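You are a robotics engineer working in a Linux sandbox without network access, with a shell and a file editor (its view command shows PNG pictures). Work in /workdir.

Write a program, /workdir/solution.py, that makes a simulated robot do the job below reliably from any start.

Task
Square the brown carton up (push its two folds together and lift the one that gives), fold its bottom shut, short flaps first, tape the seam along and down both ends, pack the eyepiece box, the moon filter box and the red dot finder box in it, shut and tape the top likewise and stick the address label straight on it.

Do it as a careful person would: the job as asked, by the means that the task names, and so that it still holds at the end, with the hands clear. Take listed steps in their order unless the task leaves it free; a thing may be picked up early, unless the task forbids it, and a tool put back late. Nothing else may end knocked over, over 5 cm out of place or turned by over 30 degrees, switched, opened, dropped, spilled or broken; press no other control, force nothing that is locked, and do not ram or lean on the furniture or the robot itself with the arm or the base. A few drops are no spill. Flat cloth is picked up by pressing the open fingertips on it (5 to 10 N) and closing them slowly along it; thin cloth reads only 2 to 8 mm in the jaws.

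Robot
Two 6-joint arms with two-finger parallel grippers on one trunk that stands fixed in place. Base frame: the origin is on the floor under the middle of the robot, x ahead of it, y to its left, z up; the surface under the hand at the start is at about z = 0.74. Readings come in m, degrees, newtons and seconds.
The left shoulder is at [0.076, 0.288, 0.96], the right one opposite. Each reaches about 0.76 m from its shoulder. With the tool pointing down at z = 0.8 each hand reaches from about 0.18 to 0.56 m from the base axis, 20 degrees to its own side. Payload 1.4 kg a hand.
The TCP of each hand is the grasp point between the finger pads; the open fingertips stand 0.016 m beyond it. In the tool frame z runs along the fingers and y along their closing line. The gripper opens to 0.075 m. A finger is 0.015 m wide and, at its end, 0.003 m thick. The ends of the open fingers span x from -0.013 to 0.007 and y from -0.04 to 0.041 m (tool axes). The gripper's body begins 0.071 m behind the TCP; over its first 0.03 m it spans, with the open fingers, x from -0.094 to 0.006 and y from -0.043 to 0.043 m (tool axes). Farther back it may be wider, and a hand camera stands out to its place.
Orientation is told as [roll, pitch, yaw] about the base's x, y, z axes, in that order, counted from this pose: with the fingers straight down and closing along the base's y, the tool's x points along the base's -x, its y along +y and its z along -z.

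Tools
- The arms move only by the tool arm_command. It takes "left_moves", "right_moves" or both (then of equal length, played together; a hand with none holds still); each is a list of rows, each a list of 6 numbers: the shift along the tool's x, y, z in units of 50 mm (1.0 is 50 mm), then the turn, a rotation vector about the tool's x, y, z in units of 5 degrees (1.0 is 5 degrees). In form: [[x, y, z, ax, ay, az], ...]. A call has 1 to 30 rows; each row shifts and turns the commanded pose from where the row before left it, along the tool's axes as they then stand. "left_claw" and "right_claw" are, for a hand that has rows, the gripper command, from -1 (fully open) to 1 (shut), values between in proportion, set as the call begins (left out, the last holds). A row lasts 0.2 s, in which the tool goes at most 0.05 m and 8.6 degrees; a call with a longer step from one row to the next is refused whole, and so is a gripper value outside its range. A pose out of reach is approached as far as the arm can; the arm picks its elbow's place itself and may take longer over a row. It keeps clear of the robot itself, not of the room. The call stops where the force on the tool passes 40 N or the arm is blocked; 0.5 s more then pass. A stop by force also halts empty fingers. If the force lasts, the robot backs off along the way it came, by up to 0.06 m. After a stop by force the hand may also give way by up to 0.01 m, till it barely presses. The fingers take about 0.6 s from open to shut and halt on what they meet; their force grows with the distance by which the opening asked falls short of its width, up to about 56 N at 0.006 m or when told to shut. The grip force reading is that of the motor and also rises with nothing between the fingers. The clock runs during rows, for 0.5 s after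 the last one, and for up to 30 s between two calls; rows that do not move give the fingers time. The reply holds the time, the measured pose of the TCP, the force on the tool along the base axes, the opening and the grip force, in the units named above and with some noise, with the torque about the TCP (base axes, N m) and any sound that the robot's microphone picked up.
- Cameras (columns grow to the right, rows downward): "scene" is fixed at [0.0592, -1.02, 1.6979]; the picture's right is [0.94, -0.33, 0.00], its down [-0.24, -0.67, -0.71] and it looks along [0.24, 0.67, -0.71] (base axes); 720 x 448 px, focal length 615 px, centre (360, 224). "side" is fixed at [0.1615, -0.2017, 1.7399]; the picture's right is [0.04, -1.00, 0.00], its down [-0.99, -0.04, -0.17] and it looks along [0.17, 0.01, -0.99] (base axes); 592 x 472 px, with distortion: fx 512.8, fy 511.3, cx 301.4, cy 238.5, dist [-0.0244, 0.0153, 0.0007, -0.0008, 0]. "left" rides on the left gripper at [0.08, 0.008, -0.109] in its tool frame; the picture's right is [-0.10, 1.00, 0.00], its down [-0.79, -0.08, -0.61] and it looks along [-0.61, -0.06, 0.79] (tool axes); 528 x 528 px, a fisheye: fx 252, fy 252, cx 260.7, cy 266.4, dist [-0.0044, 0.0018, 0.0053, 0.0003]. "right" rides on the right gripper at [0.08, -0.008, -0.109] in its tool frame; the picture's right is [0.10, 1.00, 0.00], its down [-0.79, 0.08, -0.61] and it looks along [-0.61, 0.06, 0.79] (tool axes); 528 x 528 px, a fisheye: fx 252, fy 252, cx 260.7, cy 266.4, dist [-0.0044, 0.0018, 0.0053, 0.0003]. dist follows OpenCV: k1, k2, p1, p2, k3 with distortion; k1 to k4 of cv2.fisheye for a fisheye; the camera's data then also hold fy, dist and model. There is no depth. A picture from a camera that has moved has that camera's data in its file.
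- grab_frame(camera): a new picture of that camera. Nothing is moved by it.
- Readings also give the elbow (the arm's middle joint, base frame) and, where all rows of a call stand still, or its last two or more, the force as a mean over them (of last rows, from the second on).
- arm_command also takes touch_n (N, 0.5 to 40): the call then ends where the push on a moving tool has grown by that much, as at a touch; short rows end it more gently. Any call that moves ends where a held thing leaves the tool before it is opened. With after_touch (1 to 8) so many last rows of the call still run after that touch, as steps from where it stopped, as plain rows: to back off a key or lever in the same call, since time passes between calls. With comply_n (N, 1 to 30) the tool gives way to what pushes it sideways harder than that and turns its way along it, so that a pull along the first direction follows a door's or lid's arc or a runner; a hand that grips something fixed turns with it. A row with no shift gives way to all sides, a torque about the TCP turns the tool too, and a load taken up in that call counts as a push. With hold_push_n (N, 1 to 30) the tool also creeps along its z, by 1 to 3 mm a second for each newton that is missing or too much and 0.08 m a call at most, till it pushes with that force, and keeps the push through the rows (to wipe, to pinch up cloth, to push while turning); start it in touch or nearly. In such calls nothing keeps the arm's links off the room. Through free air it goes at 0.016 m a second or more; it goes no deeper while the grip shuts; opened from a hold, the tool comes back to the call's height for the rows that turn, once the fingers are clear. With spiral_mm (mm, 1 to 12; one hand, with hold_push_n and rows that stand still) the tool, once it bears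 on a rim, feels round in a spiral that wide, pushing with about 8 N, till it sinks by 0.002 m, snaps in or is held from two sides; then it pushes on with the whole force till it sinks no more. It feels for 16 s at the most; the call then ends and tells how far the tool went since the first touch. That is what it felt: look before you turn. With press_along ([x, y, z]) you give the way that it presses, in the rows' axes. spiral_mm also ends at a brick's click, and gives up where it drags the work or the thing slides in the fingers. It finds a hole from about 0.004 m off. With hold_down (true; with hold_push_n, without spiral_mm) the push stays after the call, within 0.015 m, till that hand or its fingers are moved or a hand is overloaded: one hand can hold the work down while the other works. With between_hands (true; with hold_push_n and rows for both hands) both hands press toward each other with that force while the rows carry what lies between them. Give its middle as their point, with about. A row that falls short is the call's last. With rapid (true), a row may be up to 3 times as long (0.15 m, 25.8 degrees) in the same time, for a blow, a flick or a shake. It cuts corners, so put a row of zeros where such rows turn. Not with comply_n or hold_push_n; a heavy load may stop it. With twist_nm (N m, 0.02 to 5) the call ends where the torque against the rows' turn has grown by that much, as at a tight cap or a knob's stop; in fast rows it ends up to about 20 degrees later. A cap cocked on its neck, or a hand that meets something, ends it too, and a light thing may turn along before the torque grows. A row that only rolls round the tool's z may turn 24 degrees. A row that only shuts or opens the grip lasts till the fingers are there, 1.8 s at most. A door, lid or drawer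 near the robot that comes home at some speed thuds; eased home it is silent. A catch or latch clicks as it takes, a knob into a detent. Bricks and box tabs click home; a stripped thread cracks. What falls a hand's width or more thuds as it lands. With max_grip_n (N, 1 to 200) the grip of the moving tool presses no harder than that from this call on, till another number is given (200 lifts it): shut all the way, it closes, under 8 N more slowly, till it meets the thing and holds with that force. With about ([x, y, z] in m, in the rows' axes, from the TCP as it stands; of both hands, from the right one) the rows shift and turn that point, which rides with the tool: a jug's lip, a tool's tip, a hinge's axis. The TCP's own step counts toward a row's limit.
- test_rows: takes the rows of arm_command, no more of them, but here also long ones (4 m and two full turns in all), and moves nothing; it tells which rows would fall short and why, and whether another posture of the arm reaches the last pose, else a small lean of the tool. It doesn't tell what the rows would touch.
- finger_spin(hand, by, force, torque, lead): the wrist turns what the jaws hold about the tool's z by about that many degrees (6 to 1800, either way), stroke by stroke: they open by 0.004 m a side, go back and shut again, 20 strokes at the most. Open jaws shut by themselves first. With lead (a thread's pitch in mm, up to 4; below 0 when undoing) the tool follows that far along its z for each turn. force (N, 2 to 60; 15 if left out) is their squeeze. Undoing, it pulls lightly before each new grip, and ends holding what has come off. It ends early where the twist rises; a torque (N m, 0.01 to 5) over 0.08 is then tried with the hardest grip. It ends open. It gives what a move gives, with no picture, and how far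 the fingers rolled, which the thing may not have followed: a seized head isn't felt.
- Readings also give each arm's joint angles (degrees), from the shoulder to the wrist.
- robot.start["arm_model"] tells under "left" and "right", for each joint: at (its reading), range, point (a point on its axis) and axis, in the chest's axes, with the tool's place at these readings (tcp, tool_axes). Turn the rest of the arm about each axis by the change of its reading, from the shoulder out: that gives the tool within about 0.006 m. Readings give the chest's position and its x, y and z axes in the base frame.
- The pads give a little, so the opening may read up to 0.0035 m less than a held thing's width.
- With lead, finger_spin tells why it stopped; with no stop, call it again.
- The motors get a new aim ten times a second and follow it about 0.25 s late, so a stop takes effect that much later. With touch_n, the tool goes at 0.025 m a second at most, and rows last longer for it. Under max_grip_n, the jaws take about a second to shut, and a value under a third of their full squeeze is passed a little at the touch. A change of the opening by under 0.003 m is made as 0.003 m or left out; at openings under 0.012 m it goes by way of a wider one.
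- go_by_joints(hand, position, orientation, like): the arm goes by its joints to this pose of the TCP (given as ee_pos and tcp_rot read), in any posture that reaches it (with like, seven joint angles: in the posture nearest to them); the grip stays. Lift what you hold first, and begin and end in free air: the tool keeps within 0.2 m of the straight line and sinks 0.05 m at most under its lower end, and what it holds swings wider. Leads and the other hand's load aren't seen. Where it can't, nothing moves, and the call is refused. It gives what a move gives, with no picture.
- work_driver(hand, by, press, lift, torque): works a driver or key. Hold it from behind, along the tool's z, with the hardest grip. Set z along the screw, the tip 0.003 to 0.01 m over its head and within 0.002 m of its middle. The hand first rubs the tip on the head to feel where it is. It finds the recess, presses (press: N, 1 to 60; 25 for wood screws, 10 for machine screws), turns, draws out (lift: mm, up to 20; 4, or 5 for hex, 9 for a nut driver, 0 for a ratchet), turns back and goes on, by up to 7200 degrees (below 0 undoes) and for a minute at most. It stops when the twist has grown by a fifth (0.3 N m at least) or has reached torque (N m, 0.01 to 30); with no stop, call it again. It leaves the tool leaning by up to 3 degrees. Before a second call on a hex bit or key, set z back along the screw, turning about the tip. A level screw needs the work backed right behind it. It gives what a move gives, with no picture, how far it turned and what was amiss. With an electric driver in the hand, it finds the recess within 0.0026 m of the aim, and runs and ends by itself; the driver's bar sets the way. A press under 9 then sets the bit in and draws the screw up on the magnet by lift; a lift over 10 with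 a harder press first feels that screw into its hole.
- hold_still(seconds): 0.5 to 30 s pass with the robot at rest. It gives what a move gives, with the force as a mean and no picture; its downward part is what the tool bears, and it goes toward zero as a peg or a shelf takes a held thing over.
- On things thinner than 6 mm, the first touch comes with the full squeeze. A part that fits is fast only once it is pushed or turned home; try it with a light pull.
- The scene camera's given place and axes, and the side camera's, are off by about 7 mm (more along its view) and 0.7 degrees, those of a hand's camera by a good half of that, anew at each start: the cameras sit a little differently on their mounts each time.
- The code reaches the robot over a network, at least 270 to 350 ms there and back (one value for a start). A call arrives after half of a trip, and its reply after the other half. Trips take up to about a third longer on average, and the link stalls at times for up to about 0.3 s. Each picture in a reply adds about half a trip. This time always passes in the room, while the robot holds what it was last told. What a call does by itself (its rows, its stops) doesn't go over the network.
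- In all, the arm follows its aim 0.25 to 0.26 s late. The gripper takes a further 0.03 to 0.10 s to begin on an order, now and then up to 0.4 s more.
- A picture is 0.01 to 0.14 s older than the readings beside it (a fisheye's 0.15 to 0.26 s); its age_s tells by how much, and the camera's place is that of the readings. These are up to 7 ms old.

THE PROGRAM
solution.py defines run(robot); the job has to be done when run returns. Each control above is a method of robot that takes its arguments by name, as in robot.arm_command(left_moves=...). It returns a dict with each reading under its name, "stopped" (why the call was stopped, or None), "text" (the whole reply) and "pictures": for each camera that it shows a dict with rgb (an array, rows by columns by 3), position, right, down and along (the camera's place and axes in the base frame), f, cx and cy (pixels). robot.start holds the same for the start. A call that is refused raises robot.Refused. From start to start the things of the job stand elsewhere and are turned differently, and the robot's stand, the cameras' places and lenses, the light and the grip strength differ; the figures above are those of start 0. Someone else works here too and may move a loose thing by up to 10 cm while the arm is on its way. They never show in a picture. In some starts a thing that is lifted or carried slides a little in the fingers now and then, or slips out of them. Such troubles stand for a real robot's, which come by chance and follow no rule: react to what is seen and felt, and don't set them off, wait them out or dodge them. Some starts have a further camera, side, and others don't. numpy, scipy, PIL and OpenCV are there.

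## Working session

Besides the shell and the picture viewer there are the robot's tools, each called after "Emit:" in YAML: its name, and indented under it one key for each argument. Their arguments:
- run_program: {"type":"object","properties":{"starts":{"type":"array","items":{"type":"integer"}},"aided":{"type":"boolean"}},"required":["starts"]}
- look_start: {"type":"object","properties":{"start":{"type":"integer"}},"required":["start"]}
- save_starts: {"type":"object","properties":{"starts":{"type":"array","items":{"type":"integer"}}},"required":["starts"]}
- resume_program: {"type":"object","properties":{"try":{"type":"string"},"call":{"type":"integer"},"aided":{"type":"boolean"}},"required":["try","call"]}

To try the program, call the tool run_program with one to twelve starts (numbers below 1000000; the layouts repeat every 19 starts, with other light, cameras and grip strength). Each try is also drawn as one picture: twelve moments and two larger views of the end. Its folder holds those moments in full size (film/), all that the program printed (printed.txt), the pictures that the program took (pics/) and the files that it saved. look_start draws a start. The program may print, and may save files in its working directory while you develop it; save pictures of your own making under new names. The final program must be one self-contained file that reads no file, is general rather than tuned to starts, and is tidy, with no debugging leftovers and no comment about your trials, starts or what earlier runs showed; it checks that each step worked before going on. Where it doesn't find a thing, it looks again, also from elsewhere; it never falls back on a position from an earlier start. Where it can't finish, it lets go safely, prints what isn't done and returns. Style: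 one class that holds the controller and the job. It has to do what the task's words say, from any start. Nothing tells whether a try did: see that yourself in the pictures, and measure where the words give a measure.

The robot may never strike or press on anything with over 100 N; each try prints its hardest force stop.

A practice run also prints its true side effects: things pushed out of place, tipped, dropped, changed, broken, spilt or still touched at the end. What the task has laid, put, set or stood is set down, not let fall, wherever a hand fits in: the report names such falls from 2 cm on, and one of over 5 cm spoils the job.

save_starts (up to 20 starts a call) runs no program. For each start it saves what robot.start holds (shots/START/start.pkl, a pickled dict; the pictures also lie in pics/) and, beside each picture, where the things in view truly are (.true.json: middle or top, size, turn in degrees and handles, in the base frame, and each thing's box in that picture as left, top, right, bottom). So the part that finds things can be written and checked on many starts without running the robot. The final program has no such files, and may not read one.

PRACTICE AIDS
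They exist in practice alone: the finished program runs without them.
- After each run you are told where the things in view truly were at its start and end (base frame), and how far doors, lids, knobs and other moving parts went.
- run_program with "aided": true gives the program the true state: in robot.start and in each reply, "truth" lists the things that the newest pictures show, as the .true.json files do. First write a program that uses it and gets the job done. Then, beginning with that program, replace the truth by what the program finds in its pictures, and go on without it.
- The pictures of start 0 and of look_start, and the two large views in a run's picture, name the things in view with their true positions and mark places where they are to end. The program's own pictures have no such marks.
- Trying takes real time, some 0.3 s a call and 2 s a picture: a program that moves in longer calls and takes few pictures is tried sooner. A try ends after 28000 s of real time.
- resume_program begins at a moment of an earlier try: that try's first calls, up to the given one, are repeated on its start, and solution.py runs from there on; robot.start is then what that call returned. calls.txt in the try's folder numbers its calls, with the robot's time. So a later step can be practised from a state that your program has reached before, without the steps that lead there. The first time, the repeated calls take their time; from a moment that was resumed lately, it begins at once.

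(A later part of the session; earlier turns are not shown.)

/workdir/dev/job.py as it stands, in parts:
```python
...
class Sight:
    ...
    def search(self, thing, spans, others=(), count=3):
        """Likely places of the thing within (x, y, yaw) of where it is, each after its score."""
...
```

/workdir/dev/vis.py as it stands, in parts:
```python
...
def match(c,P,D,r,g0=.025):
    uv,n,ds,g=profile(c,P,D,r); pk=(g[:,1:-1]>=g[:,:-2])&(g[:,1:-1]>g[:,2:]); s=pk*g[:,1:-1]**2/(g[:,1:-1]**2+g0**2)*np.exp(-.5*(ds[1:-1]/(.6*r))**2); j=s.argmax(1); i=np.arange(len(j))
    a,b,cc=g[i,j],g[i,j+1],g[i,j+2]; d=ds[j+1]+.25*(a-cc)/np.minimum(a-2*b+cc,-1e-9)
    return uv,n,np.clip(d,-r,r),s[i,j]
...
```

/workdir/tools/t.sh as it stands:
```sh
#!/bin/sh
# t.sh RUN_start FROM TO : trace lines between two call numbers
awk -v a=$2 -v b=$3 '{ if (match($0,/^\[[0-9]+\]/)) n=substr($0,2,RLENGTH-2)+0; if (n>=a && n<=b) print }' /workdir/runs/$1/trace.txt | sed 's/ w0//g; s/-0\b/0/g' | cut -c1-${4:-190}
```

```bash
cd /workdir; for a in "084_start213 143 160" "084_start209 142 160" "084_start216 160 185" "084_start219 138 152"; do echo $a; tools/t.sh $a 170 | grep -v "^  track\|^==" | sed -E 's/ w3[01]//; s/\[([0-9]+)\] +est/    est/' | awk '/^    est/{printf "%s",$0; next}{printf "\n%s",$0}' | cut -c1-190; echo; done
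```

```text
084_start213 143 160

[143] 322 travel |l 504,-87,1024 e-1,0,8 F1,0,1 |r 366,-228,967 e2,0,6 F2,0,1 
[144] 323 close_ |l 502,-90,990 e2,2,-9 F3,-2,0 |r 368,-225,940 e1,0,6 F0,0,0 rB=98 lB=98
[145] 324 close_ |l 502,-89,990 e1,3,-14 F-2,3,-2 |r 369,-225,937 e2,1,5 F-1,1,0 
[146] 325 close_ |l 504,-91,1005 e2,2,4 F-1,0,-1 |r 367,-226,937 e1,2,0 F0,0,0 
[147] 327 bend |l 481,-104,983 e20,11,-7 F7,-1,1 |r 383,-217,945 e-12,-6,-9 F-3,-2,-1 fB=2 bB=4 rB=96    est 14 eff 0.0 bias 0,0,1
[148] 329 bend |l 474,-110,981 e47,19,14 F7,3,3 |r 382,-216,945 e-15,-9,-15 F-3,-4,0 fB=4 bB=11 lB=96 rB=94    est 16 eff 0.7 bias -3,3,5
[149] 330 bend |l 472,-114,979 e52,21,22 F6,6,7 |r 381,-218,945 e-12,-11,-12 F-3,-5,2 C=381,-201,866,-49,90 bB=13 fT=2    est 17 eff 0.1 bias -5,6,8
[150] 332 bend |l 469,-115,979 e62,26,24 F4,8,2 |r 380,-218,945 e-15,-15,-16 F-4,-6,1 fB=6 rB=90 W=88    est 17 eff 1.4 bias -6,8,11
[151] 333 bend |l 465,-117,978 e69,28,26 F5,7,2 |r 380,-217,945 e-19,-18,-20 F-4,-8,3 bB=20    est 21 eff 3.1 bias -7,10,15
[152] 334 bend |l 458,-124,974 e69,25,28 F8,7,3 |r 380,-215,945 e-19,-19,-21 F-5,-7,2 bB=36    est 36 eff 4.3 bias -10,12,18
[153] 335 bend |l 455,-127,971 e65,22,41 F5,8,9 |r 378,-216,943 e-10,-15,-11 F-2,-6,3 bB=41    est 41 eff 4.4 bias -12,16,21
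[154] 336 bend |l 453,-130,969 e66,20,51 F2,10,9 |r 374,-215,939 e-12,-13,-12 F-4,-5,2 C=378,-202,866,-49,90 bB=43 bT=-2    est 42 eff 5.0 bias -14,20,24
[155] 338 bend |l 452,-130,969 e66,23,44 F4,10,6 w32 |r 374,-215,939 e-18,-12,-12 F-7,-4,3     est 43 eff 5.0 bias -15,23,26
[156] 339 bend |l 452,-131,968 e67,26,42 F4,11,5 w32 |r 374,-215,939 e-21,-10,-13 F-9,-4,2     est 43 eff 5.0 bias -17,27,29
[157] 340 bend |l 452,-132,968 e68,28,39 F4,10,6 w32 |r 375,-215,939 e-23,-10,-14 F-9,-4,3 bB=45    est 44 eff 5.0 bias -16,28,30
[158] 341 bend |l 451,-132,968 e70,26,38 F6,7,7 w32 |r 375,-215,939 e-24,-9,-13 F-8,-4,4     est 44 eff 5.0 bias -15,29,30
[160] 346 bend |l 486,-105,1019 e-1,-2,3 F-4,2,-1 |r 362,-231,959 e-1,0,-6 F0,1,-1 C=378,-205,866,-50,90 fB=2 bB=24

084_start209 142 160

[144] 293 travel |l 455,-146,1029 e-4,2,4 F1,-2,1 |r 305,-271,971 e2,0,1 F0,1,0 
[145] 295 close_ |l 452,-146,993 e-2,2,-8 F5,-3,1 |r 306,-268,940 e0,1,3 F0,0,0 
[146] 296 close_ |l 454,-147,1007 e-4,3,8 F-3,3,-1 |r 305,-270,939 e-2,0,-4 F-2,1,-2 
[147] 297 close_ |l 456,-147,999 e-2,3,11 F-2,2,2 |r 308,-269,943 e-1,-1,-3 F-1,0,-1 
[148] 299 bend |l 432,-160,983 e24,13,0 F5,1,3 |r 321,-260,948 e-12,-5,-15 F-2,-2,0 fB=3 bB=5    est 16 eff 0.0 bias -3,-1,-5
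[149] 301 bend |l 427,-166,981 e42,18,13 F7,1,4 |r 320,-260,951 e-12,-9,-15 F-3,-2,1 C=323,-244,866,-55,90 bB=10    est 18 eff 0.7 bias -6,3,-1
[150] 302 bend |l 425,-170,979 e50,19,19 F7,4,4 |r 319,-260,950 e-10,-9,-11 F-3,-4,1 fB=5 bB=12    est 20 eff 0.0 bias -7,6,2
[151] 303 bend |l 421,-171,978 e62,17,26 F5,8,5 |r 318,-260,950 e-12,-11,-14 F-4,-5,1 C=321,-246,866,-55,90 bB=15    est 22 eff 1.3 bias -7,9,6
[152] 304 bend |l 415,-176,976 e68,15,30 F7,5,4 |r 318,-259,949 e-13,-13,-16 F-4,-3,2 fB=8 bB=26    est 32 eff 2.7 bias -7,12,9
[153] 306 bend |l 411,-179,975 e66,14,33 F10,3,6 |r 316,-260,946 e-10,-11,-12 F-4,-3,2 bB=30 fT=4 bT=-2    est 35 eff 3.4 bias -6,17,13
[154] 307 bend |l 409,-180,974 e75,11,40 F10,4,7 |r 316,-260,945 e-13,-12,-15 F-6,-4,2 bB=32    est 36 eff 4.7 bias -5,20,15
[155] 308 bend |l 408,-181,973 e79,10,40 F8,6,6 |r 316,-260,944 e-14,-12,-15 F-6,-5,3     est 37 eff 5.0 bias -4,23,18
[156] 309 bend |l 407,-182,973 e81,10,38 F8,5,6 |r 315,-260,941 e-15,-12,-15 F-6,-4,2 bB=34    est 37 eff 5.0 bias -4,27,21
[157] 310 bend |l 406,-182,973 e83,11,35 F11,4,5 |r 315,-260,940 e-17,-13,-18 F-7,-5,1     est 37 eff 5.0 bias -2,30,24
[159] 316 bend |l 440,-154,1023 e-4,1,5 F-4,3,-3 |r 300,-273,962 e0,0,-5 F-1,0,-2 C=318,-248,866,-54,90 fB=2 bB=18 fT=1
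[160] 319 travel |l 386,-66,1062 e-1,-3,-2 F2,-1,1 |r 254,-226,1062 e0,1,-4 F0,0,-1 
  let go at 163

084_start216 160 185

[160] 336 bend |l 533,-81,942 e1,-1,7 F-4,2,-2 |r 425,-187,1017 e0,1,-5 F1,1,0 C=405,-210,866,-46,90 fB=47
[161] 338 travel |l 457,-14,1054 e3,-1,-5 F-4,2,-2 |r 370,-193,1090 e1,2,-5 F0,0,0 
[165] 342 travel |l 457,-14,1054 e3,-1,-5 F-1,-1,0 |r 537,-450,935 e-2,3,3 F-1,0,0 
  find 167 gun sc56 at 557,-511,769 y0 err -4,0,0 y0.7
  167 park l0.7/t18a150c-179
[168] 348 travel |l 331,263,1031 e5,1,1 F1,-1,2 |r 537,-450,935 e-1,3,2 F-2,0,-1 
  168 take r1.7/t0a-180c180
[169] 352 travel |l 331,263,1030 e5,1,1 F2,0,-1 |r 474,-529,828 e3,-1,6 F-5,3,0 w56 
[170] 353 close_ |l 331,263,1030 e5,1,1 F1,0,1 |r 475,-529,829 e4,-1,7 F-4,2,-1 w56 
[171] 354 close_ |l 331,263,1030 e5,1,1 F1,0,0 |r 470,-527,815 e0,1,-7 F6,-2,1 w56 
[172] 355 close_ |l 331,263,1030 e5,1,1 F1,0,0 |r 471,-528,826 e1,1,0 F-1,2,0 w56 
  stayed True 174 gun sc62 at 557,-511,769 y0 err -4,0,0 y0.7 aim 0,-3 y-1
[175] 358 take |l 331,263,1030 e5,1,1 F1,-1,1 |r 473,-529,780 e4,0,9 F-4,1,0 w56 
[176] 359 close_ |l 331,263,1030 e5,1,1 F1,1,1 |r 474,-530,768 e5,-1,9 F-1,0,1 w56 yello=827,-680,747,-90,90
[177] 360 close_ |l 331,264,1030 e5,1,1 F0,-1,1 |r 472,-529,763 e2,0,1 F3,-1,0 w56 yello=827,-616,747,-90,90
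[178] 362 grip |l 330,263,1030 e5,1,1 F2,0,0 |r 472,-529,763 e2,1,1 F-1,1,0 w22 held -4,2,0 hd -3,2,0 
[179] 364 take |l 330,263,1030 e5,1,1 F0,-1,1 |r 468,-527,822 e-14,6,-24 F-2,1,-5 w22 held -3,0,2 hd -3,0,1 G=557,-512,824,-1,2
  179 put rinf/t0a-141c180
[180] 366 travel |l 330,264,1030 e4,1,1 F1,0,0 |r 472,-570,818 e-8,2,-22 F3,-2,-4 w22 held -4,-1,2 hd -3,-1,2 G=509,-487,822,55,1 yello=827,-680,747,-90,90
[181] 367 close_ |l 330,264,1030 e4,1,1 F1,0,0 |r 472,-570,818 e-8,2,-22 F3,-1,-5 w22 held -4,-1,2 hd -3,-1,2 
[182] 368 close_ |l 330,264,1030 e4,1,1 F0,0,1 |r 471,-569,820 e-9,3,-25 F-1,1,-5 w22 held -4,-2,2 hd -3,-2,1 G=509,-487,824,55,1
[183] 369 close_ |l 330,264,1030 e4,1,1 F1,0,0 |r 475,-571,828 e-6,1,-14 F-2,1,-4 w22 held -4,-2,1 hd -4,-2,0 G=513,-489,833,55,1
[184] 371 put |l 330,264,1030 e4,1,1 F1,0,0 |r 475,-572,783 e-4,0,-2 F-2,1,-3 w22 held -4,-1,1 hd -4,-1,1 G=512,-489,787,56,1
[185] 373 set_do |l 330,264,1030 e4,1,1 F0,0,0 |r 474,-573,763 e4,1,10 F1,-1,0 w22 held -5,-1,0 hd -5,-1,-1 G=511,-489,769,56,0

084_start219 138 152

[138] 278 close_ |l 458,-109,917 e-1,5,3 F-3,2,0 |r 318,-221,1004 e6,8,18 F-1,2,4 
[139] 279 bend |l 443,-121,918 e23,14,-1 F4,2,1 |r 332,-215,990 e-6,-8,-2 F-4,-3,2 C=330,-228,866,-50,90 fB=8 rB=88    est 11 eff 0.0 bias 4,-11,-14
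[140] 281 bend |l 444,-120,918 e32,18,-1 F5,3,2 |r 343,-212,988 e-10,-20,0 F-7,-4,8 C=336,-231,866,-50,90 fB=15 bT=3 W=91    est 16 eff 0.2 bias 4,-9,-11
[141] 282 bend |l 445,-119,918 e36,21,-3 F8,2,0 |r 347,-208,987 e-7,-26,3 F-6,-6,8 C=338,-230,866,-50,90 fB=18    est 19 eff 0.7 bias 1,-8,-9
[142] 283 bend |l 445,-119,918 e43,25,-3 F7,5,1 |r 347,-205,986 e-6,-31,3 F-5,-8,7 w32 fB=20    est 19 eff 2.1 bias -3,-9,-6
[143] 284 bend |l 444,-120,918 e52,30,-4 F6,5,1 |r 345,-203,987 e-5,-34,1 F-5,-7,7 w32 C=336,-227,866,-49,90    est 18 eff 3.7 bias -6,-10,-4
[144] 285 bend |l 440,-123,919 e59,33,-5 F10,4,1 |r 340,-203,987 e-6,-36,-6 F-4,-6,5 C=330,-227,866,-49,90 bT=0 W=87    est 17 eff 5.0 bias -8,-12,-1
[145] 286 bend |l 437,-125,919 e57,32,-6 F9,4,0 |r 337,-205,988 e-9,-35,-9 F-4,-6,2 C=326,-229,866,-49,90 bT=-2    est 17 eff 5.0 bias -7,-13,1
[147] 291 bend |l 444,-119,918 e-21,-16,-20 F0,0,0 |r 332,-212,991 e13,14,-36 F1,0,0 C=329,-226,866,-49,90 fB=9 bT=0
     > stopped in row 5 (right hand): the held thing left the tool; the commanded pose is now the measured one
[148] 293 bend |l 463,-105,938 e-2,-2,4 F-3,2,0 |r 318,-224,1024 e0,1,-3 F0,0,-2 C=331,-227,866,-48,90
[149] 295 travel |l 389,-39,1053 e4,-6,-6 F1,-1,0 |r 275,-193,1078 e2,0,-1 F0,-1,0 
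  let go at 154
```

```bash
cd /workdir; cat > /tmp/lf2.py <<'E'
import re,glob,sys
for run in sorted(glob.glob('/workdir/runs/08[014]_start*')):
    try: L=open(run+'/trace.txt').read().split('\n')
    except: continue
    stage=-1
    for i,l in enumerate(L):
        if l.startswith('=='): stage=int(l.split()[2])
        m=re.match(r'  (\d+) bend (\S+) (\S+)',l)
        if m and stage==3 and L[i-1].startswith('=='):
            h=m.group(2)[0]; rows=[]
            for x in L[i+1:]:
                if x.startswith('  track'): break
                q=re.match(r'\[\d+\] \d+ (\w+) .*\|'+h+r' (-?\d+),(-?\d+),(-?\d+) e(-?\d+),(-?\d+),(-?\d+) F(-?\d+),(-?\d+),(-?\d+)',x)
                if q: a=re.search(r'bB=(-?\d+)',x); rows.append((q.group(1),*map(int,q.groups()[1:]),a and a.group(1)))
            c=[r for r in rows if r[0]=='close_']; b=[r for r in rows if r[0]=='bend']
            print(run[-3:],m.group(2)[4:].ljust(14),'z',' '.join(f'{r[3]}({r[6]})' for r in c).ljust(27),'|',' '.join(f'{r[3]}({r[6]}){r[-1] or ""}' for r in b[:5]),'n',len(b),re.search(r"'bB': (\d+)",x).group(1))
E
python /tmp/lf2.py
```

```text
151 /t45a103c144   z 994(-5) 998(-4) 1002(6)     | 990(-4)3 989(9)12 987(18)14 984(25)19 979(26)34 n 10 49
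152 /t54a101c131   z 986(-7) 998(7) 983(-8)      | 989(1)3 985(22)11 982(29) 981(26)14 982(31)17 n 11 49
153 /t54a112c148   z 989(-9) 994(-11) 995(-11)   | 990(-2)4 982(20)10 982(21) 981(24)12 980(35)14 n 14 27
155 /t45a103c160   z 994(-7) 996(-14) 1003(-1)   | 997(-3)6 994(9)19 989(14)32 979(16)49 969(18)63 n 9 51
157 /t54a101c150   z 993(-8) 998(-7)             | 989(-2)8 988(13)15 986(19)21 981(22)34 976(27)56 n 10 50
158 /t54a101c150   z 995(-5)                     | 992(0)6 989(26)18 984(29)32 979(24)46 973(30)64 n 13 53
159 /t54a112c125   z 974(-10) 976(-12) 984(-4)   | 987(2)4 985(25)13 984(33) 983(36)21 971(40)49 n 16 53
162 /t54a101c150   z 993(-6) 994(-9) 1000(0)     | 997(1)6 994(20)20 988(25)33 978(27)50 969(30)65 n 9 51
163 /t54a112c165   z 996(-3)                     | 992(-1)5 988(23)20 984(26)33 977(28)50 973(29)63 n 10 51
166 /t45a103c160   z 997(-5) 997(-9) 1002(1)     | 999(4)10 995(15)23 986(16)42 976(19)55 966(22)69 n 8 51
167 /t54a101c150   z 991(-9) 994(-9) 1000(-8)    | 995(0)7 987(23)15 986(28)21 979(29)38 974(26)53 n 9 50
169 /t45a103c144   z 994(-6) 1004(3) 996(1)      | 989(-4)5 987(10)14 985(16)18 982(20)28 976(19)41 n 10 50
171 /t54a101c150   z 992(-8) 994(-12) 1004(-1)   | 993(0)5 991(17)13 990(26)15 987(31)24 979(33)41 n 10 51
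172 /t54a101c131   z 986(-8) 988(-8) 998(4)      | 986(-3)3 985(14)10 983(22)12 983(29)14 981(34)21 n 11 51
173 /t45a103c144   z 993(-7) 1002(1) 1001(5)     | 987(-5)4 985(7)12 984(15)15 983(20)18 981(25)25 n 12 50
175 /t45a103c144   z 992(-8) 995(-10) 1004(0)    | 992(-1)8 990(11)16 987(17)25 981(24)39 972(25)55 n 9 51
176 /t45a103c144   z 994(-6) 995(-6) 1005(5)     | 992(-1)6 990(12)16 986(18)26 980(22)39 970(23)56 n 9 50
178 /t54a112c148   z 990(-8) 992(-14) 1003(2)    | 983(-6)6 981(15)12 979(28)14 979(25)16 976(26)31 n 12 26
179 /t45a103c160   z 995(-7) 1003(0) 1000(4)     | 986(-8)5 983(11)12 982(18) 982(11)14 981(13)18 n 17 50
180 /t54a101c150   z 995(-5) 995(-11) 999(-9)    | 993(0)8 991(14)15 988(20)27 979(23)43 973(28)51 n 10 50
183 /t54a101c164   z 993(-9) 1000(-7)            | 995(0)8 993(14)16 989(20)28 981(23)36 977(27)42 n 10 51
184 /t54a112c148   z 995(0)                      | 987(4)8 983(27)14 982(25)22 978(29)33 970(34)57 n 10 50
187 /t45a103c144   z 991(-10) 995(-11) 1004(0)   | 993(-1)8 991(12)15 988(18)23 983(21)35 972(21)54 n 9 50
188 /t45a103c160   z 995(-6) 996(-14) 1007(5)    | 989(-6)4 986(15)14 985(22)20 982(24)29 978(21)39 n 10 50
209 /t54a101c150   z 993(-8) 1007(8) 999(11)     | 983(0)5 981(13)10 979(19)12 978(26)15 976(30)26 n 11 18
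210 /t54a112c148   z 988(-10) 1003(4) 999(4)     | 979(-6)3 977(19)10 976(17) 976(26)12 975(32)14 n 9 19
211 /t45a103c144   z 993(-8) 1000(-1) 1000(4)    | 989(-5)5 986(7)12 985(16)14 984(22)16 982(25)25 n 11 45
212 /t45a103c144   z 993(-7) 1002(3) 1000(9)     | 989(-3)6 988(14)17 985(22)25 978(23)42 968(20)58 n 10 52
213 /t54a112c148   z 990(-9) 990(-14) 1005(4)    | 983(-7)4 981(14)11 979(22)13 979(24) 978(26)20 n 13 24
214 /t54a112c165   z 998(6) 997(2) 999(2)        | 995(9)8 991(24)20 985(26)35 978(31)40 975(36)45 n 9 51
215 /t54a101c150   z 990(-11) 999(-3) 1003(1)    | 995(6)9 992(21)16 989(25)28 979(27)49 972(31)65 n 13 53
217 /t45a103c160   z 995(-7) 998(-8) 999(-7)     | 991(-7)7 989(5)13 989(14) 987(17)22 982(20)36 n 9 48
218 /t54a112c165   z 994(-3) 992(-14) 1000(-7)   | 995(-1)7 992(21)15 989(26)25 984(30)35 977(32)48 n 10 51
219 /t54a101c164   z 994(-7) 1003(4) 1000(10)    | 991(-2)5 990(18)14 988(22)21 984(24)33 977(27)52 n 10 51
220 /t54a112c165   z 998(-2)                     | 992(2)6 989(27)15 987(33)21 983(36)34 981(43)50 n 14 53
```

```bash
cd /workdir; for a in "084_start211 362 386" "084_start216 443 467"; do echo $a; tools/t.sh $a 200 | grep -v "^==" | sed -E 's/ w3[01]//; s/\[([0-9]+)\] +est/    est/; s/ (eyepi|moon |red d)=[-0-9,]*//g; s/guess.*//' | awk '/^    est/{printf "%s",$0; next}{printf "\n%s",$0}' | cut -c1-175; echo; done
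```

```text
084_start211 362 386

[362] 686 close_ |l 398,-62,889 e-3,0,1 F-2,2,-1 w40 |r 330,-400,1030 e0,0,1 F0,0,0 held 4,-3,-6
[363] 687 close_ |l 399,-65,894 e-1,2,-1 F-1,2,-2 w40 |r 330,-400,1030 e0,0,1 F1,0,-1 held 5,-3,-5
[364] 688 close_ |l 399,-66,893 e1,0,2 F2,0,0 w40 |r 330,-400,1030 e0,0,1 F0,0,-1 held 6,-3,-6 
[365] 690 lower_ |l 398,-66,849 e-1,2,1 F-3,4,-2 w40 |r 330,-400,1030 e0,0,1 F-1,1,-1 held 7,-2,-7
[366] 692 set_do |l 398,-66,831 e0,0,6 F1,-1,-1 w40 |r 330,-400,1030 e0,0,1 F0,1,0 held 8,-2,-7
[367] 693 grip |l 398,-66,830 e0,0,5 F1,-1,1 w46 |r 330,-400,1030 e0,0,1 F-1,0,1
[368] 696 set_do |l 389,-68,994 e4,0,-10 F1,-1,2 w46 |r 330,-400,1030 e0,0,1 F0,1,-1 
[369] 698 travel |l 269,-68,1011 e2,-2,-3 F1,-2,1 w46 |r 330,-400,1030 e0,0,1 F-1,0,0 
  track 371 sc66 at 363,-90,793 y115 err -11,-5,1 y0.5 W88/92 fl -2,-2,2,-1 {'lB': 90, 'fB': 90, 'bB': 90, 'rB': 90} 
  stowed 371 red sc54 seen 6,-9 true 8,-9 z68 y-1 t0
  371 bend l3.2/t27a70c42 r0.3/t27a-110c108
[372] 702 travel |l 331,29,941 e2,0,8 F-1,0,1 |r 417,-215,902 e0,-2,3 F0,0,0 
[373] 704 close_ |l 335,16,927 e7,-8,22 F0,0,8 |r 417,-212,874 e2,-3,4 F-1,0,1 lT=10
[374] 705 close_ |l 338,15,925 e10,-18,27 F-1,0,9 |r 417,-211,874 e1,-3,1 F0,0,0 lT=13
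[375] 706 close_ |l 334,20,915 e13,-21,29 F0,-1,2 |r 417,-211,874 e0,-3,-1 F0,0,0 lT=-1
[376] 708 bend |l 335,12,891 e-2,4,1 F-1,2,-2 |r 405,-194,876 e5,-7,-5 F1,-1,-1 C=444,-53,792,-66,90    est 9 eff 0.0 bias 4,-24,-27
[377] 709 bend |l 340,1,889 e-12,22,-4 F-4,6,0 |r 409,-192,880 e9,-13,-2 F0,-2,1 C=445,-55,792,-66,90 rT=5 lT=9    est 22 eff 0.3 bias 3,-20,-22
[378] 711 bend |l 334,-5,887 e-12,34,-2 F0,0,0 |r 418,-201,877 e9,-10,-1 F0,-2,0 C=445,-61,792,-64,90 rT=1 lT=1
     > stopped in row 2 (left hand): the held thing left the tool; the commanded pose is now the measured one
[380] 714 bend |l 340,10,936 e5,-7,-4 F2,-2,0 |r 419,-217,894 e-4,2,-7 F0,-1,-1 
[381] 716 travel |l 294,-11,1006 e2,-4,-1 F1,-1,1 |r 350,-266,942 e0,0,-4 F1,0,0 
  track 386 sc56 at 365,-97,793 y117 err -10,-4,1 y0.7 W87/92 fl -1,1,-1,0 {'lB': 90, 'fB': 90, 'bB': 90, 'rB': 90} 
  let go at 386

084_start216 443 467

[447] 851 travel |l 442,-73,890 e2,0,8 F0,2,1 |r 500,-125,898 e3,0,8 F1,-1,1 
[448] 853 close_ |l 421,-58,877 e1,1,-6 F0,0,-1 |r 519,-140,887 e-1,1,3 F-2,-1,0 
[449] 854 close_ |l 421,-59,880 e0,1,-7 F1,0,-1 |r 521,-140,887 e0,2,4 F2,0,0 
[450] 855 close_ |l 421,-58,880 e1,0,-7 F2,-1,0 |r 517,-141,877 e-2,1,-9 F5,2,1 
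[451] 857 bend |l 419,-56,856 e5,-7,14 F0,0,2 |r 512,-136,863 e8,-5,7 F2,0,1 lT=93 rT=84    est 91 eff 0.0 bias 0,0,3    est 86 eff 0.0 bias 1,-1,5
[452] 858 bend |l 425,-60,845 e2,-3,9 F-1,1,2 |r 511,-136,851 e5,-4,6 F1,0,2 lT=105 rT=98    est 105 eff 0.6 bias 0,4,3    est 101 eff 0.6 bias 3,1,4
[453] 859 bend |l 425,-62,839 e6,-6,16 F-1,2,1 |r 513,-136,839 e3,-5,2 F3,0,3 lT=112 rT=112    est 110 eff -1.0 bias 1,4,3    est 115 eff -1.0 bias 5,3,3
[454] 860 bend |l 423,-61,831 e10,-11,21 F0,1,3 |r 515,-138,829 e3,-5,3 F-1,-1,2 lT=121 rT=123    est 119 eff 0.8 bias 0,3,2    est 127 eff 0.8 bias 5,6,3
[455] 862 bend |l 420,-60,826 e17,-18,27 F1,1,2 |r 518,-140,822 e2,-4,3 F3,0,4 lT=127 rT=133    est 125 eff 0.3 bias 0,1,1    est 137 eff 0.3 bias 6,9,3
[456] 863 bend |l 419,-59,826 e27,-28,36 F3,-2,4 |r 521,-142,818 e0,-2,3 F1,1,4 rT=138    est 125 eff 0.5 bias -1,-1,0    est 143 eff 0.5 bias 6,13,2
[457] 864 bend |l 418,-57,824 e43,-44,50 F3,-3,8 |r 522,-143,817 e-1,0,2 F-1,0,3 rT=141    est 126 eff 1.8 bias -3,-4,-2    est 145 eff 1.8 bias 5,17,3
[458] 866 bend |l 417,-58,824 e56,-57,60 F5,-6,7 |r 523,-144,815 e-1,2,0 F1,1,2 rT=143    est 124 eff 3.3 bias -3,-7,-4    est 148 eff 3.3 bias 5,22,3
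[459] 867 bend |l 426,-65,836 e77,-79,82 F1,-1,1 |r 518,-143,811 e-7,6,-6 F-2,1,2 C=519,-35,792,-39,90 lT=113
     > stopped in row 2 (left hand): the arm was blocked (hand on something outside); the commanded pose is now the measured one
[461] 880 bend |l 416,-51,892 e-11,9,-24 F0,-2,-1 |r 516,-151,902 e-1,-4,-10 F4,0,0 lT=79 rT=86
[462] 883 travel |l 468,70,952 e-1,2,-2 F0,1,1 |r 427,-155,1024 e2,-3,-2 F2,0,1 
  track 467 sc63 at 470,-95,793 y141 err -2,1,1 y0.2 W92/88 fl -1,77,-1,86 {'lB': 90, 'fB': 90, 'bB': 90, 'lT': 79, 'rB': 90, 'rT': 86} 
  let go at 467
```

```bash
cd /workdir; cat src/c_vision.py | sed -n 75,395p; sed -n 88,145p src/b_things.py
```

```text
            rays = np.hstack([unit(guess) * np.sin(angle), np.cos(angle)])
            guess = guess + (pixels - self.project(self.eye + rays @ self.axes.T)) / self.focus
        return rays

    def mask(self, centres, radii):
        """Marks the pixels that are neither outside the lens's circle nor covered by the spheres."""
        self.free = np.zeros(self.rgb.shape[:2], np.uint8)
        self.free[4:-4, 4:-4] = 1
        if self.fisheye:
            self.free[norm(np.moveaxis(np.indices(self.free.shape)[::-1], 0, -1) - self.middle) > 1.07 * self.focus[0]] = 0
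        far = norm(centres - self.eye)
        shown = (far > radii + 0.025) & ((centres - self.eye) @ self.axes[:, 2] > 0.1 * far)
        for (u, v), size in zip(self.project(centres[shown]), radii[shown] / far[shown] * self.focus[0]):
            cv2.circle(self.free, (int(u), int(v)), int(1.1 * size + 7), 0, -1)

    def sees(self, points, boxes=()):
        seen = sample(self.free, self.project(points)) > 0
        seen[seen] = ~hidden(points[seen], self.eye, boxes)
        return seen

    def sees_edges(self, edges, boxes):
        facing = dot(edges[:, 2:], (self.eye - edges[:, 0])[:, None]).max(1) > 0
        facing[facing] = self.sees(edges[facing, 0], boxes)
        return facing

    def coloured(self, colour):
        if colour not in self.last_mask:
            self.last_mask.clear()
            hue, saturation, value = self.hsv()
            if colour == "white":
                mask = (saturation < 0.27) & (value > 0.6 * np.percentile(value, 98))
            else:
                low, high, least = COLOURS[colour]
                mask = ((hue - low) % 360 < high - low) & (saturation > least) & (value > 0.08)
            self.last_mask[colour] = cv2.morphologyEx(np.float32(mask), cv2.MORPH_CLOSE, np.ones((5, 5), np.uint8))
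        return self.last_mask[colour]

    def crossings(self, points, ways):
        """Pixels of edge points and the directions across their edges."""
        pixels = self.project(points)
        return pixels, unit(self.project(points + 0.002 * ways) - pixels)[..., ::-1] * np.float32((1, -1))

    def edge_fit(self, points, ways, colour, sigma):
        """How well the picture's edges, smeared by sigma pixels, run through the points along their ways."""
        if (colour, sigma) not in self.last_field:
            self.last_field.clear()
            across, down = gradients(0.3 * blur(self.coloured(colour), 1)) if colour else self.gradient
            weight = self.free / ((across ** 2 + down ** 2).sum(2) + 2 * FAINT_EDGE ** 2)
            field = np.dstack([(across ** 2 - down ** 2).sum(2) * weight, 2 * (across * down).sum(2) * weight])
            self.last_field[colour, sigma] = (blur(field, sigma) - blur(field, 3 * sigma)) * sigma
        pixels, normals = self.crossings(points, ways)
        field = sample(self.last_field[colour, sigma], pixels)
        nx, ny = normals[..., 0], normals[..., 1]
        return field[..., 0] * (nx * nx - ny * ny) + field[..., 1] * 2 * nx * ny

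    def nearest_edges(self, pixels, normals, reach):
        """Offset along each normal to the likeliest edge within reach, and its strength from 0 to 1."""
        offsets = np.arange(-reach - 1, reach + 1.1, 0.5 if reach < 4 else 1.0)
        tangents = normals[:, ::-1] * vec(1, -1)
        spots = (pixels[:, None, None] + offsets[:, None, None] * normals[:, None, None]
                 + vec(-3, 0, 3)[:, None] * tangents[:, None, None])
        gx, gy = (sample(image, spots) for image in self.gradient)
        nx, ny = np.float32(normals.T)[..., None, None, None]
        steep = np.maximum(norm((gx * nx + gy * ny).mean(2)) - 0.7 * norm(gx * ny - gy * nx).mean(2), 0)
        steep *= sample(self.free, spots[:, :, 1])
        before, here, after = steep[:, :-2], steep[:, 1:-1], steep[:, 2:]
        strength = ((here >= before) & (here > after)) * here ** 2 / (here ** 2 + FAINT_EDGE ** 2)
        strength *= np.exp(-0.5 * (offsets[1:-1] / (0.6 * reach)) ** 2)
        vertex = 0.5 * (before - after) / np.minimum(before - 2 * here + after, -1e-9) * (offsets[1] - offsets[0])
        best = np.arange(len(pixels)), strength.argmax(1)
        return offsets[1:-1][best[1]] + np.clip(vertex[best], -1, 1), strength[best]


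class Calibration:
    """For each arm the joints' offsets and the camera's mounting error, then the fixed camera's error."""

    FIRST = {LEFT: 0, RIGHT: 12, "scene": 24}

    def __init__(self):
        arm = np.r_[np.radians([1.5, 3, 3, 3.5, 2, 3]), [0.003, 0.003, 0.004], np.radians([0.35] * 3)]
        self.mean = np.zeros(30)
        self.spread = np.diag(np.r_[arm, arm, [0.007] * 3, np.radians([0.6] * 3)] ** 2)
        for hand in HANDS:  # Amid the workspace the offsets turn the tool but hardly shift it.
            arm, effect = forward(hand, inverse(hand, vec(0.3, 0.15 * SIDE[hand], 0.93), TOOL_DOWN)), np.zeros((3, 30))
            effect[:, self.FIRST[hand]:][:, :6] = levers(arm, arm.tcp).T
            self.update(effect, np.zeros(3), 0.003 ** 2 * np.eye(3))

    def offsets(self, hand):
        return self.mean[self.FIRST[hand]:][:6]

    def effect(self, view):
        """How the view's error depends on the calibration."""
        rows, first = np.zeros((6, 30)), self.FIRST[view.name]
        if view.name in HANDS:
            arm = forward(view.name, view.joints)
            rows[:, first:first + 6] = np.hstack([levers(arm, view.given_eye), arm.spindles]).T
            rows[:, first + 6:first + 12] = np.kron(np.eye(2), arm.axes)
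        else:
            rows[:, first:] = np.eye(6)
        return rows

    def update(self, effect, observed, noise):
        gain = self.spread @ effect.T @ np.linalg.inv(effect @ self.spread @ effect.T + noise)
        self.mean = self.mean + gain @ (observed - effect @ self.mean)
        self.spread = self.spread - gain @ effect @ self.spread

    def learn_mounting(self, views):
        """Finds the open fingertips, which stay dark in all pictures of one hand's camera."""
        view = views[0].nudged(-views[0].error)
        arm = forward(view.name, view.joints)
        brightest = np.max([each.hsv()[2] for each in views], 0)
        mounting = self.effect(view) * (np.arange(30) % 12 >= 6)
        for side in (-1, 1):
            tip = arm.tcp + arm.axes @ vec(0.007, side * (OPEN / 2 + 0.0015), TIP)
            expected = view.project(tip)
            u, v = expected.astype(int) - 28
            patch = cv2.resize(brightest[v:v + 72, u:u + 56], None, fx=4, fy=4, interpolation=cv2.INTER_CUBIC)
            dark = patch < (np.percentile(patch, 5) + np.percentile(patch[:80], 15)) / 2
            labels = cv2.connectedComponents(np.uint8(dark))[1]
            rows, columns = np.nonzero(labels == np.argmax(np.bincount(labels[-1], dark[-1])))
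            found = vec(u + columns[rows < rows.min() + 8].mean() / 4 - 0.4, v + rows.min() / 4 - 1.2)
            if norm(found - expected) < 24:
                slopes = np.column_stack([view.nudged(step).project(tip) - expected for step in 1e-5 * np.eye(6)]) / 1e-5
                self.update(slopes @ mounting, found - expected, 0.7 ** 2 * np.eye(2))


class Sight:
    """Pictures of one unchanged scene, and what is known about their cameras' errors."""

    def __init__(self, views, calibration):
        self.views = views
        self.effect = np.vstack([calibration.effect(view) for view in views])
        slack = [np.r_[[0.0015] * 3, [0.005] * 3] * (1 if view.name in HANDS else 0.2) for view in views]
        self.slack = np.diag(np.concatenate(slack) ** 2)
        self.certainty = np.linalg.inv(self.effect @ calibration.spread @ self.effect.T + self.slack)
        self.errors = self.effect @ calibration.mean
        self.views = self.with_errors(self.errors)

    def with_errors(self, errors):
        return [view.nudged(error - view.error) for view, error in zip(self.views, errors.reshape(-1, 6))]

    def teach(self, calibration):
        calibration.update(self.effect, self.errors, self.slack)

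    @staticmethod
    def solve(certainty, drift, slopes, misses, weights, scale):
        """One robust Gauss-Newton step; drift is how far the unknowns already are from their prior."""
        step = np.zeros(len(drift))
        for _ in range(4):
            weighted = slopes.T * (weights / (1 + ((misses - slopes @ step) / scale) ** 2) ** 2)
            total = weighted @ slopes + certainty
            step = np.linalg.solve(total, weighted @ misses - certainty @ drift)
        return step, total

    def tie(self):
        """Turns the views so that the rays to the same features meet."""
        finder, features, pairs = cv2.SIFT_create(900, contrastThreshold=0.015), [], []
        for view in self.views:
            points, looks = finder.detectAndCompute(cv2.cvtColor(view.rgb, cv2.COLOR_RGB2GRAY),
                                                    cv2.erode(view.free, np.ones((7, 7), np.uint8)))
            pixels = vec(*[point.pt for point in points]) - 0.25
            features.append((pixels, view.rays(pixels), np.sqrt(looks / looks.sum(1, keepdims=True))))
        for (i, a), (j, b) in itertools.combinations(enumerate(features), 2):
            unlike = 1 - a[2] @ b[2].T
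            match, two = unlike.argmin(1), np.partition(unlike, 1, axis=1)[:, :2]
            good = (two[:, 0] < 0.6 * two[:, 1]) & (unlike.argmin(0)[match] == np.arange(len(match)))
            good &= norm(a[0] - b[0][match]) > 5
            if good.any() and norm(self.views[i].eye - self.views[j].eye) > 0.05:
                pairs.append((i, j, a[1][good], b[1][match[good]]))

        def skew(first, second, first_rays, second_rays):
            base, a, b = unit(second.eye - first.eye), first_rays @ first.axes.T, second_rays @ second.axes.T
            return 250 * dot(cross(base, a), b) / np.sqrt(2 - (a @ base) ** 2 - (b @ base) ** 2)

        errors, steps = self.errors, 1e-6 * np.eye(6)
        for scale in (16, 10, 6, 3, 1.5, 1.5):
            views, slopes, misses, weights = self.with_errors(errors), [], [], []
            for i, j, *rays in pairs:
                miss = skew(views[i], views[j], *rays)
                slope = np.zeros((len(miss), len(views), 6))
                slope[:, i] = np.transpose([skew(views[i].nudged(step), views[j], *rays) - miss for step in steps])
                slope[:, j] = np.transpose([skew(views[i], views[j].nudged(step), *rays) - miss for step in steps])
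                slopes.append(slope.reshape(len(miss), -1) / 1e-6)
                misses.append(-miss)
                weights.append(np.full(len(miss), 1 / scale ** 2 / (1 + len(miss) / 20)))
            step, total = self.solve(self.certainty, errors - self.errors, np.vstack(slopes), np.concatenate(misses),
                                     np.concatenate(weights), scale)
            errors = errors + step
        self.errors, self.certainty, self.views = errors, total, self.with_errors(errors)

    def share(self, points, colour, boxes=()):
        """The share of the sightings of the points in which they have the colour."""
        seen = [sample(view.coloured(colour), view.project(points[view.sees(points, boxes)])) for view in self.views]
        return np.concatenate(seen + [[0]]).mean()

    def redder(self, points, beside, normal):
        """By how much all points of a face are redder than those beside them, in the view that shows that best."""
        contrasts = [0.0]
        for view in self.views:
            if unit(view.eye - points[0]) @ normal > 0.15 and view.sees(np.vstack([points, beside])).all():
                inner, outer = (np.log(sample(view.rgb, view.project(each)) + 10.0) @ vec(1, 0, -1) for each in (points, beside))
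                contrasts.append(inner.min() - np.median(outer))
        return max(contrasts)

    def odd(self, points, boxes):
        """Those of the points on a plain face that a view shows in another tint than most."""
        odd = np.zeros(len(points), bool)
        for view in self.views:
            if (seen := view.sees(points, boxes)).any():
                tints = np.diff(np.log(sample(view.rgb, view.project(points[seen])) + 10.0))
                odd[seen] |= norm(tints - np.median(tints, 0)) > 0.33
        return points[odd]

    def spot(self, colour, radius, low, high):
        """The place within the bounds that has the colour, that far around, in the most views."""
        grid = np.mgrid[tuple(slice(a, b + 1e-6, 0.008) for a, b in zip(low, high))].reshape(3, -1).T
        votes, voters = 0, 0.5
        for view in self.views:
            pixels = view.project(grid)
            size = radius * view.focus[0] / np.clip(norm((vec(*low) + high) / 2 - view.eye), 0.3, 2)
            free = sample(view.free, pixels)
            votes, voters = votes + free * sample(blur(view.coloured(colour), 0.6 * size), pixels), voters + free
        return grid[np.argmax(votes / voters)]

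    def scan(self, thing, index, values, others=()):
        """The thing with that one of the values in its state which fits the edges best."""
        def agreement(guess):
            edges, total = outline.of(guess), 0
            for view in self.views:
                seen = edges[view.sees_edges(edges, guess.boxes + list(others))]
                sigma = max(2, round(0.003 * view.focus[0] / norm(thing.centre - view.eye)))
                total += view.edge_fit(seen[:, 0], seen[:, 1], None, sigma).sum()
            return total

        outline = Outline(thing, 0.012)
        return max((thing.changed(index, value) for value in values), key=agreement)

    def search(self, thing, spans, others=(), count=3):
        """Likely places of the thing within (x, y, yaw) of where it is, each after its score."""
        size = max(norm(box.centre - thing.centre) + norm(box.half) for box in thing.boxes)
        edges = Outline(thing, np.clip(size / 8, 0.008, 0.05)).of(thing)
        *shifts, yaws = (np.linspace(-span, span, 2 * int(np.ceil(span / step)) + 1)
                         for span, step in zip(spans, (0.007, 0.007, np.degrees(0.009 / size))))
        shifts = np.float32([(x, y, 0) for x, y in itertools.product(*shifts)])
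        scores = np.zeros((len(yaws), len(shifts)))
        nearest = sorted(self.views, key=lambda view: -view.sees(edges[:, 0]).mean() / norm(thing.centre - view.eye))[:5]
        for row, yaw in zip(scores, yaws):
            twist, turned = turn(Z, yaw), thing.changed(3, thing.yaw + yaw)
            moved = edges @ twist.T
            moved[:, 0] += thing.centre - twist @ thing.centre
            for view in nearest:
                seen = np.float32(moved[view.sees_edges(moved, turned.boxes + list(others))])
                sigma = max(1.5, round(0.0045 * view.focus[0] / norm(thing.centre - view.eye)))
                row += view.edge_fit(seen[:, 0] + shifts[:, None], seen[:, 1], thing.colour, sigma).sum(1)
                if thing.colour and len(seen):
                    face = np.float32(turned.face[view.sees(turned.face, turned.boxes + list(others))])
                    row += AREA * len(seen) / (len(face) + 5) * sample(view.coloured(thing.colour), view.project(face + shifts[:, None])).sum(1)
        found = []
        for _ in range(count):
            i, j = np.unravel_index(scores.argmax(), scores.shape)
            found.append((scores[i, j], thing.changed(slice(4), np.r_[thing.centre + shifts[j], thing.yaw + yaws[i]])))
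            scores[np.ix_(np.radians(abs(yaws - yaws[i])) * size < 0.02, norm(shifts - shifts[j]) < 0.015)] = -np.inf
        return found

    def fit(self, things, spreads, others=(), reaches=(7, 5, 4, 3, 2), keep=False):
        """Fits things and cameras to the edges. Returns the things and how much of each one's outline was found."""
        outlines = [Outline(thing, 0.009) for thing in things]
        free = [np.flatnonzero(spread) for spread in spreads]
        firsts = np.cumsum([len(self.errors)] + [len(indices) for indices in free])
        prior = np.concatenate([self.errors] + [thing.state[indices] for thing, indices in zip(things, free)])
        certainty = np.diag(np.concatenate([0 * self.errors] + [vec(*s)[i] ** -2 for s, i in zip(spreads, free)]))
        certainty[:firsts[0], :firsts[0]] = self.certainty
        unknowns = prior
        for reach in reaches:
            views = self.with_errors(unknowns[:firsts[0]])
            boxes = [box for thing in things for box in thing.boxes] + list(others)
            slopes, misses, weights, scores = [], [], [], []
            for thing, outline, indices, first in zip(things, outlines, free, firsts):
                edges, found = outline.of(thing), [[0] * 10]
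                moved = [outline.of(thing.changed(i, thing.state[i] + 1e-5))[:, 0] for i in indices]
                for k, view in enumerate(views):
                    seen = view.sees_edges(edges, boxes)
                    if seen.sum() < 5:
                        continue
                    points = edges[seen, 0]
                    pixels, normals = view.crossings(points, edges[seen, 1])
                    zoom = np.clip(view.focus[0] / np.median(norm(points - view.eye)) / 800, 1, 2.2)
                    miss, strength = view.nearest_edges(pixels, normals, round(reach * zoom))
                    slope = np.zeros((len(points), len(prior)))
                    for column, step in enumerate(1e-5 * np.eye(6), 6 * k):
                        slope[:, column] = dot(view.nudged(step).project(points) - pixels, normals) / 1e-5
                    for column, places in enumerate(moved, first):
                        slope[:, column] = dot(view.project(places[seen]) - pixels, normals) / 1e-5
                    slopes.append(slope / zoom)
                    misses.append(miss / zoom)
                    weights.append(strength * 0.3)
                    found.append(strength)
                scores.append(np.concatenate(found).mean())
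            if not slopes:
                return things, scores
            step, total = self.solve(certainty, unknowns - prior, np.vstack(slopes), np.concatenate(misses),
                                     np.concatenate(weights), reach / 2.5)
            unknowns = unknowns + step
            things = [thing.changed(i, unknowns[first:][:len(i)]) for thing, i, first in zip(things, free, firsts)]
        if keep:
            self.errors = unknowns[:firsts[0]]
            self.certainty = np.linalg.inv(np.linalg.inv(total)[:firsts[0], :firsts[0]])
            self.views = self.with_errors(self.errors)
        return things, scores

    def locate(self, guesses, spans, spread=ON_TABLE, others=(), count=3):
        """The best fit of a thing within (x, y, yaw) of one of the guesses, and its score."""
        likely = sorted((pair for guess in guesses for pair in self.search(guess, spans, others, count)), key=lambda pair: -pair[0])
        found = []
        for _, guess in likely[:count]:
            (thing,), (score,) = self.fit([guess], [spread], others)
            if thing.colour:
                score *= min(1, 0.2 + self.share(thing.face, thing.colour, thing.boxes + list(others)))
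            found.append((thing, score))
        return max(found, key=lambda pair: pair[1])

    @property
    def face(self):
        """Points on the upper face of its first box, which is the one that has its colour."""
        centre, half, axes = self.boxes[0]
        return centre + (vec(*itertools.product(*[np.linspace(-0.85, 0.85, 6)] * 2, [1])) * half) @ axes.T

    @property
    def points(self):
        """Points along its edges."""
        return self.centre + edge_points(self.parts, *self.state[6:]) @ self.axes.T

    def changed(self, index, values):
        other = copy.copy(self)
        other.state = self.state.copy()
        other.state[index] = values
        return other

    def posed(self, centre, axes):
        return self.changed(slice(6), np.r_[centre, Rotation.from_matrix(axes).as_euler("ZYX", degrees=True)])


class Outline:
    """Points along the edges of a thing, which follow it when its state changes."""

    def __init__(self, thing, step):
        boxes, rows = thing.boxes, []
        for (index, box), axis in itertools.product(enumerate(boxes), range(3)):
            count = int(2 * box.half[axis] / step + 0.3)
            along, first, second = np.roll(np.eye(3), -axis, 0)
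            for a, b, i in itertools.product((-first, first), (-second, second), range(count)):
                rows.append((index, a + b + along * ((2 * i + 1) / count - 1), along, a, b))
        self.owner = np.array([row[0] for row in rows])
        self.local = np.array([row[1:] for row in rows])
        points = self.of(thing)[:, 0]
        free = np.all([(self.owner == i) | (distance(points, [box]) > 0.0001) for i, box in enumerate(boxes)], 0)
        self.owner, self.local = self.owner[free], self.local[free]

    def of(self, thing):
        """For each point: its place, the way of its edge and the normals of the two faces that meet there."""
        centres, halves, axes = (np.array(column)[self.owner] for column in zip(*thing.boxes))
        edges = self.local.copy()
        edges[:, 0] *= halves
        edges = edges @ np.swapaxes(axes, 1, 2)
        edges[:, 0] += centres
        return edges


@lru_cache(64)
def edge_points(parts, *shape):
    thing = Thing(parts, (0, 0, 0), shape=shape)
    return Outline(thing, 0.025).of(thing)[:, 0]


def resting(box, size):
    """How a box of this size may rest: on the table or on the board and, if it is a flat one, also on its side."""
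    width, length, height = size
    sizes = [size, ((width + length) / 2, height, (width + length) / 2)][:1 + (height < min(width, length))]
    return [box.changed([2, 6, 7, 8], (TABLE + level + each[2] / 2, *each)) for each in sizes for level in (0, BOARD[2])]
```

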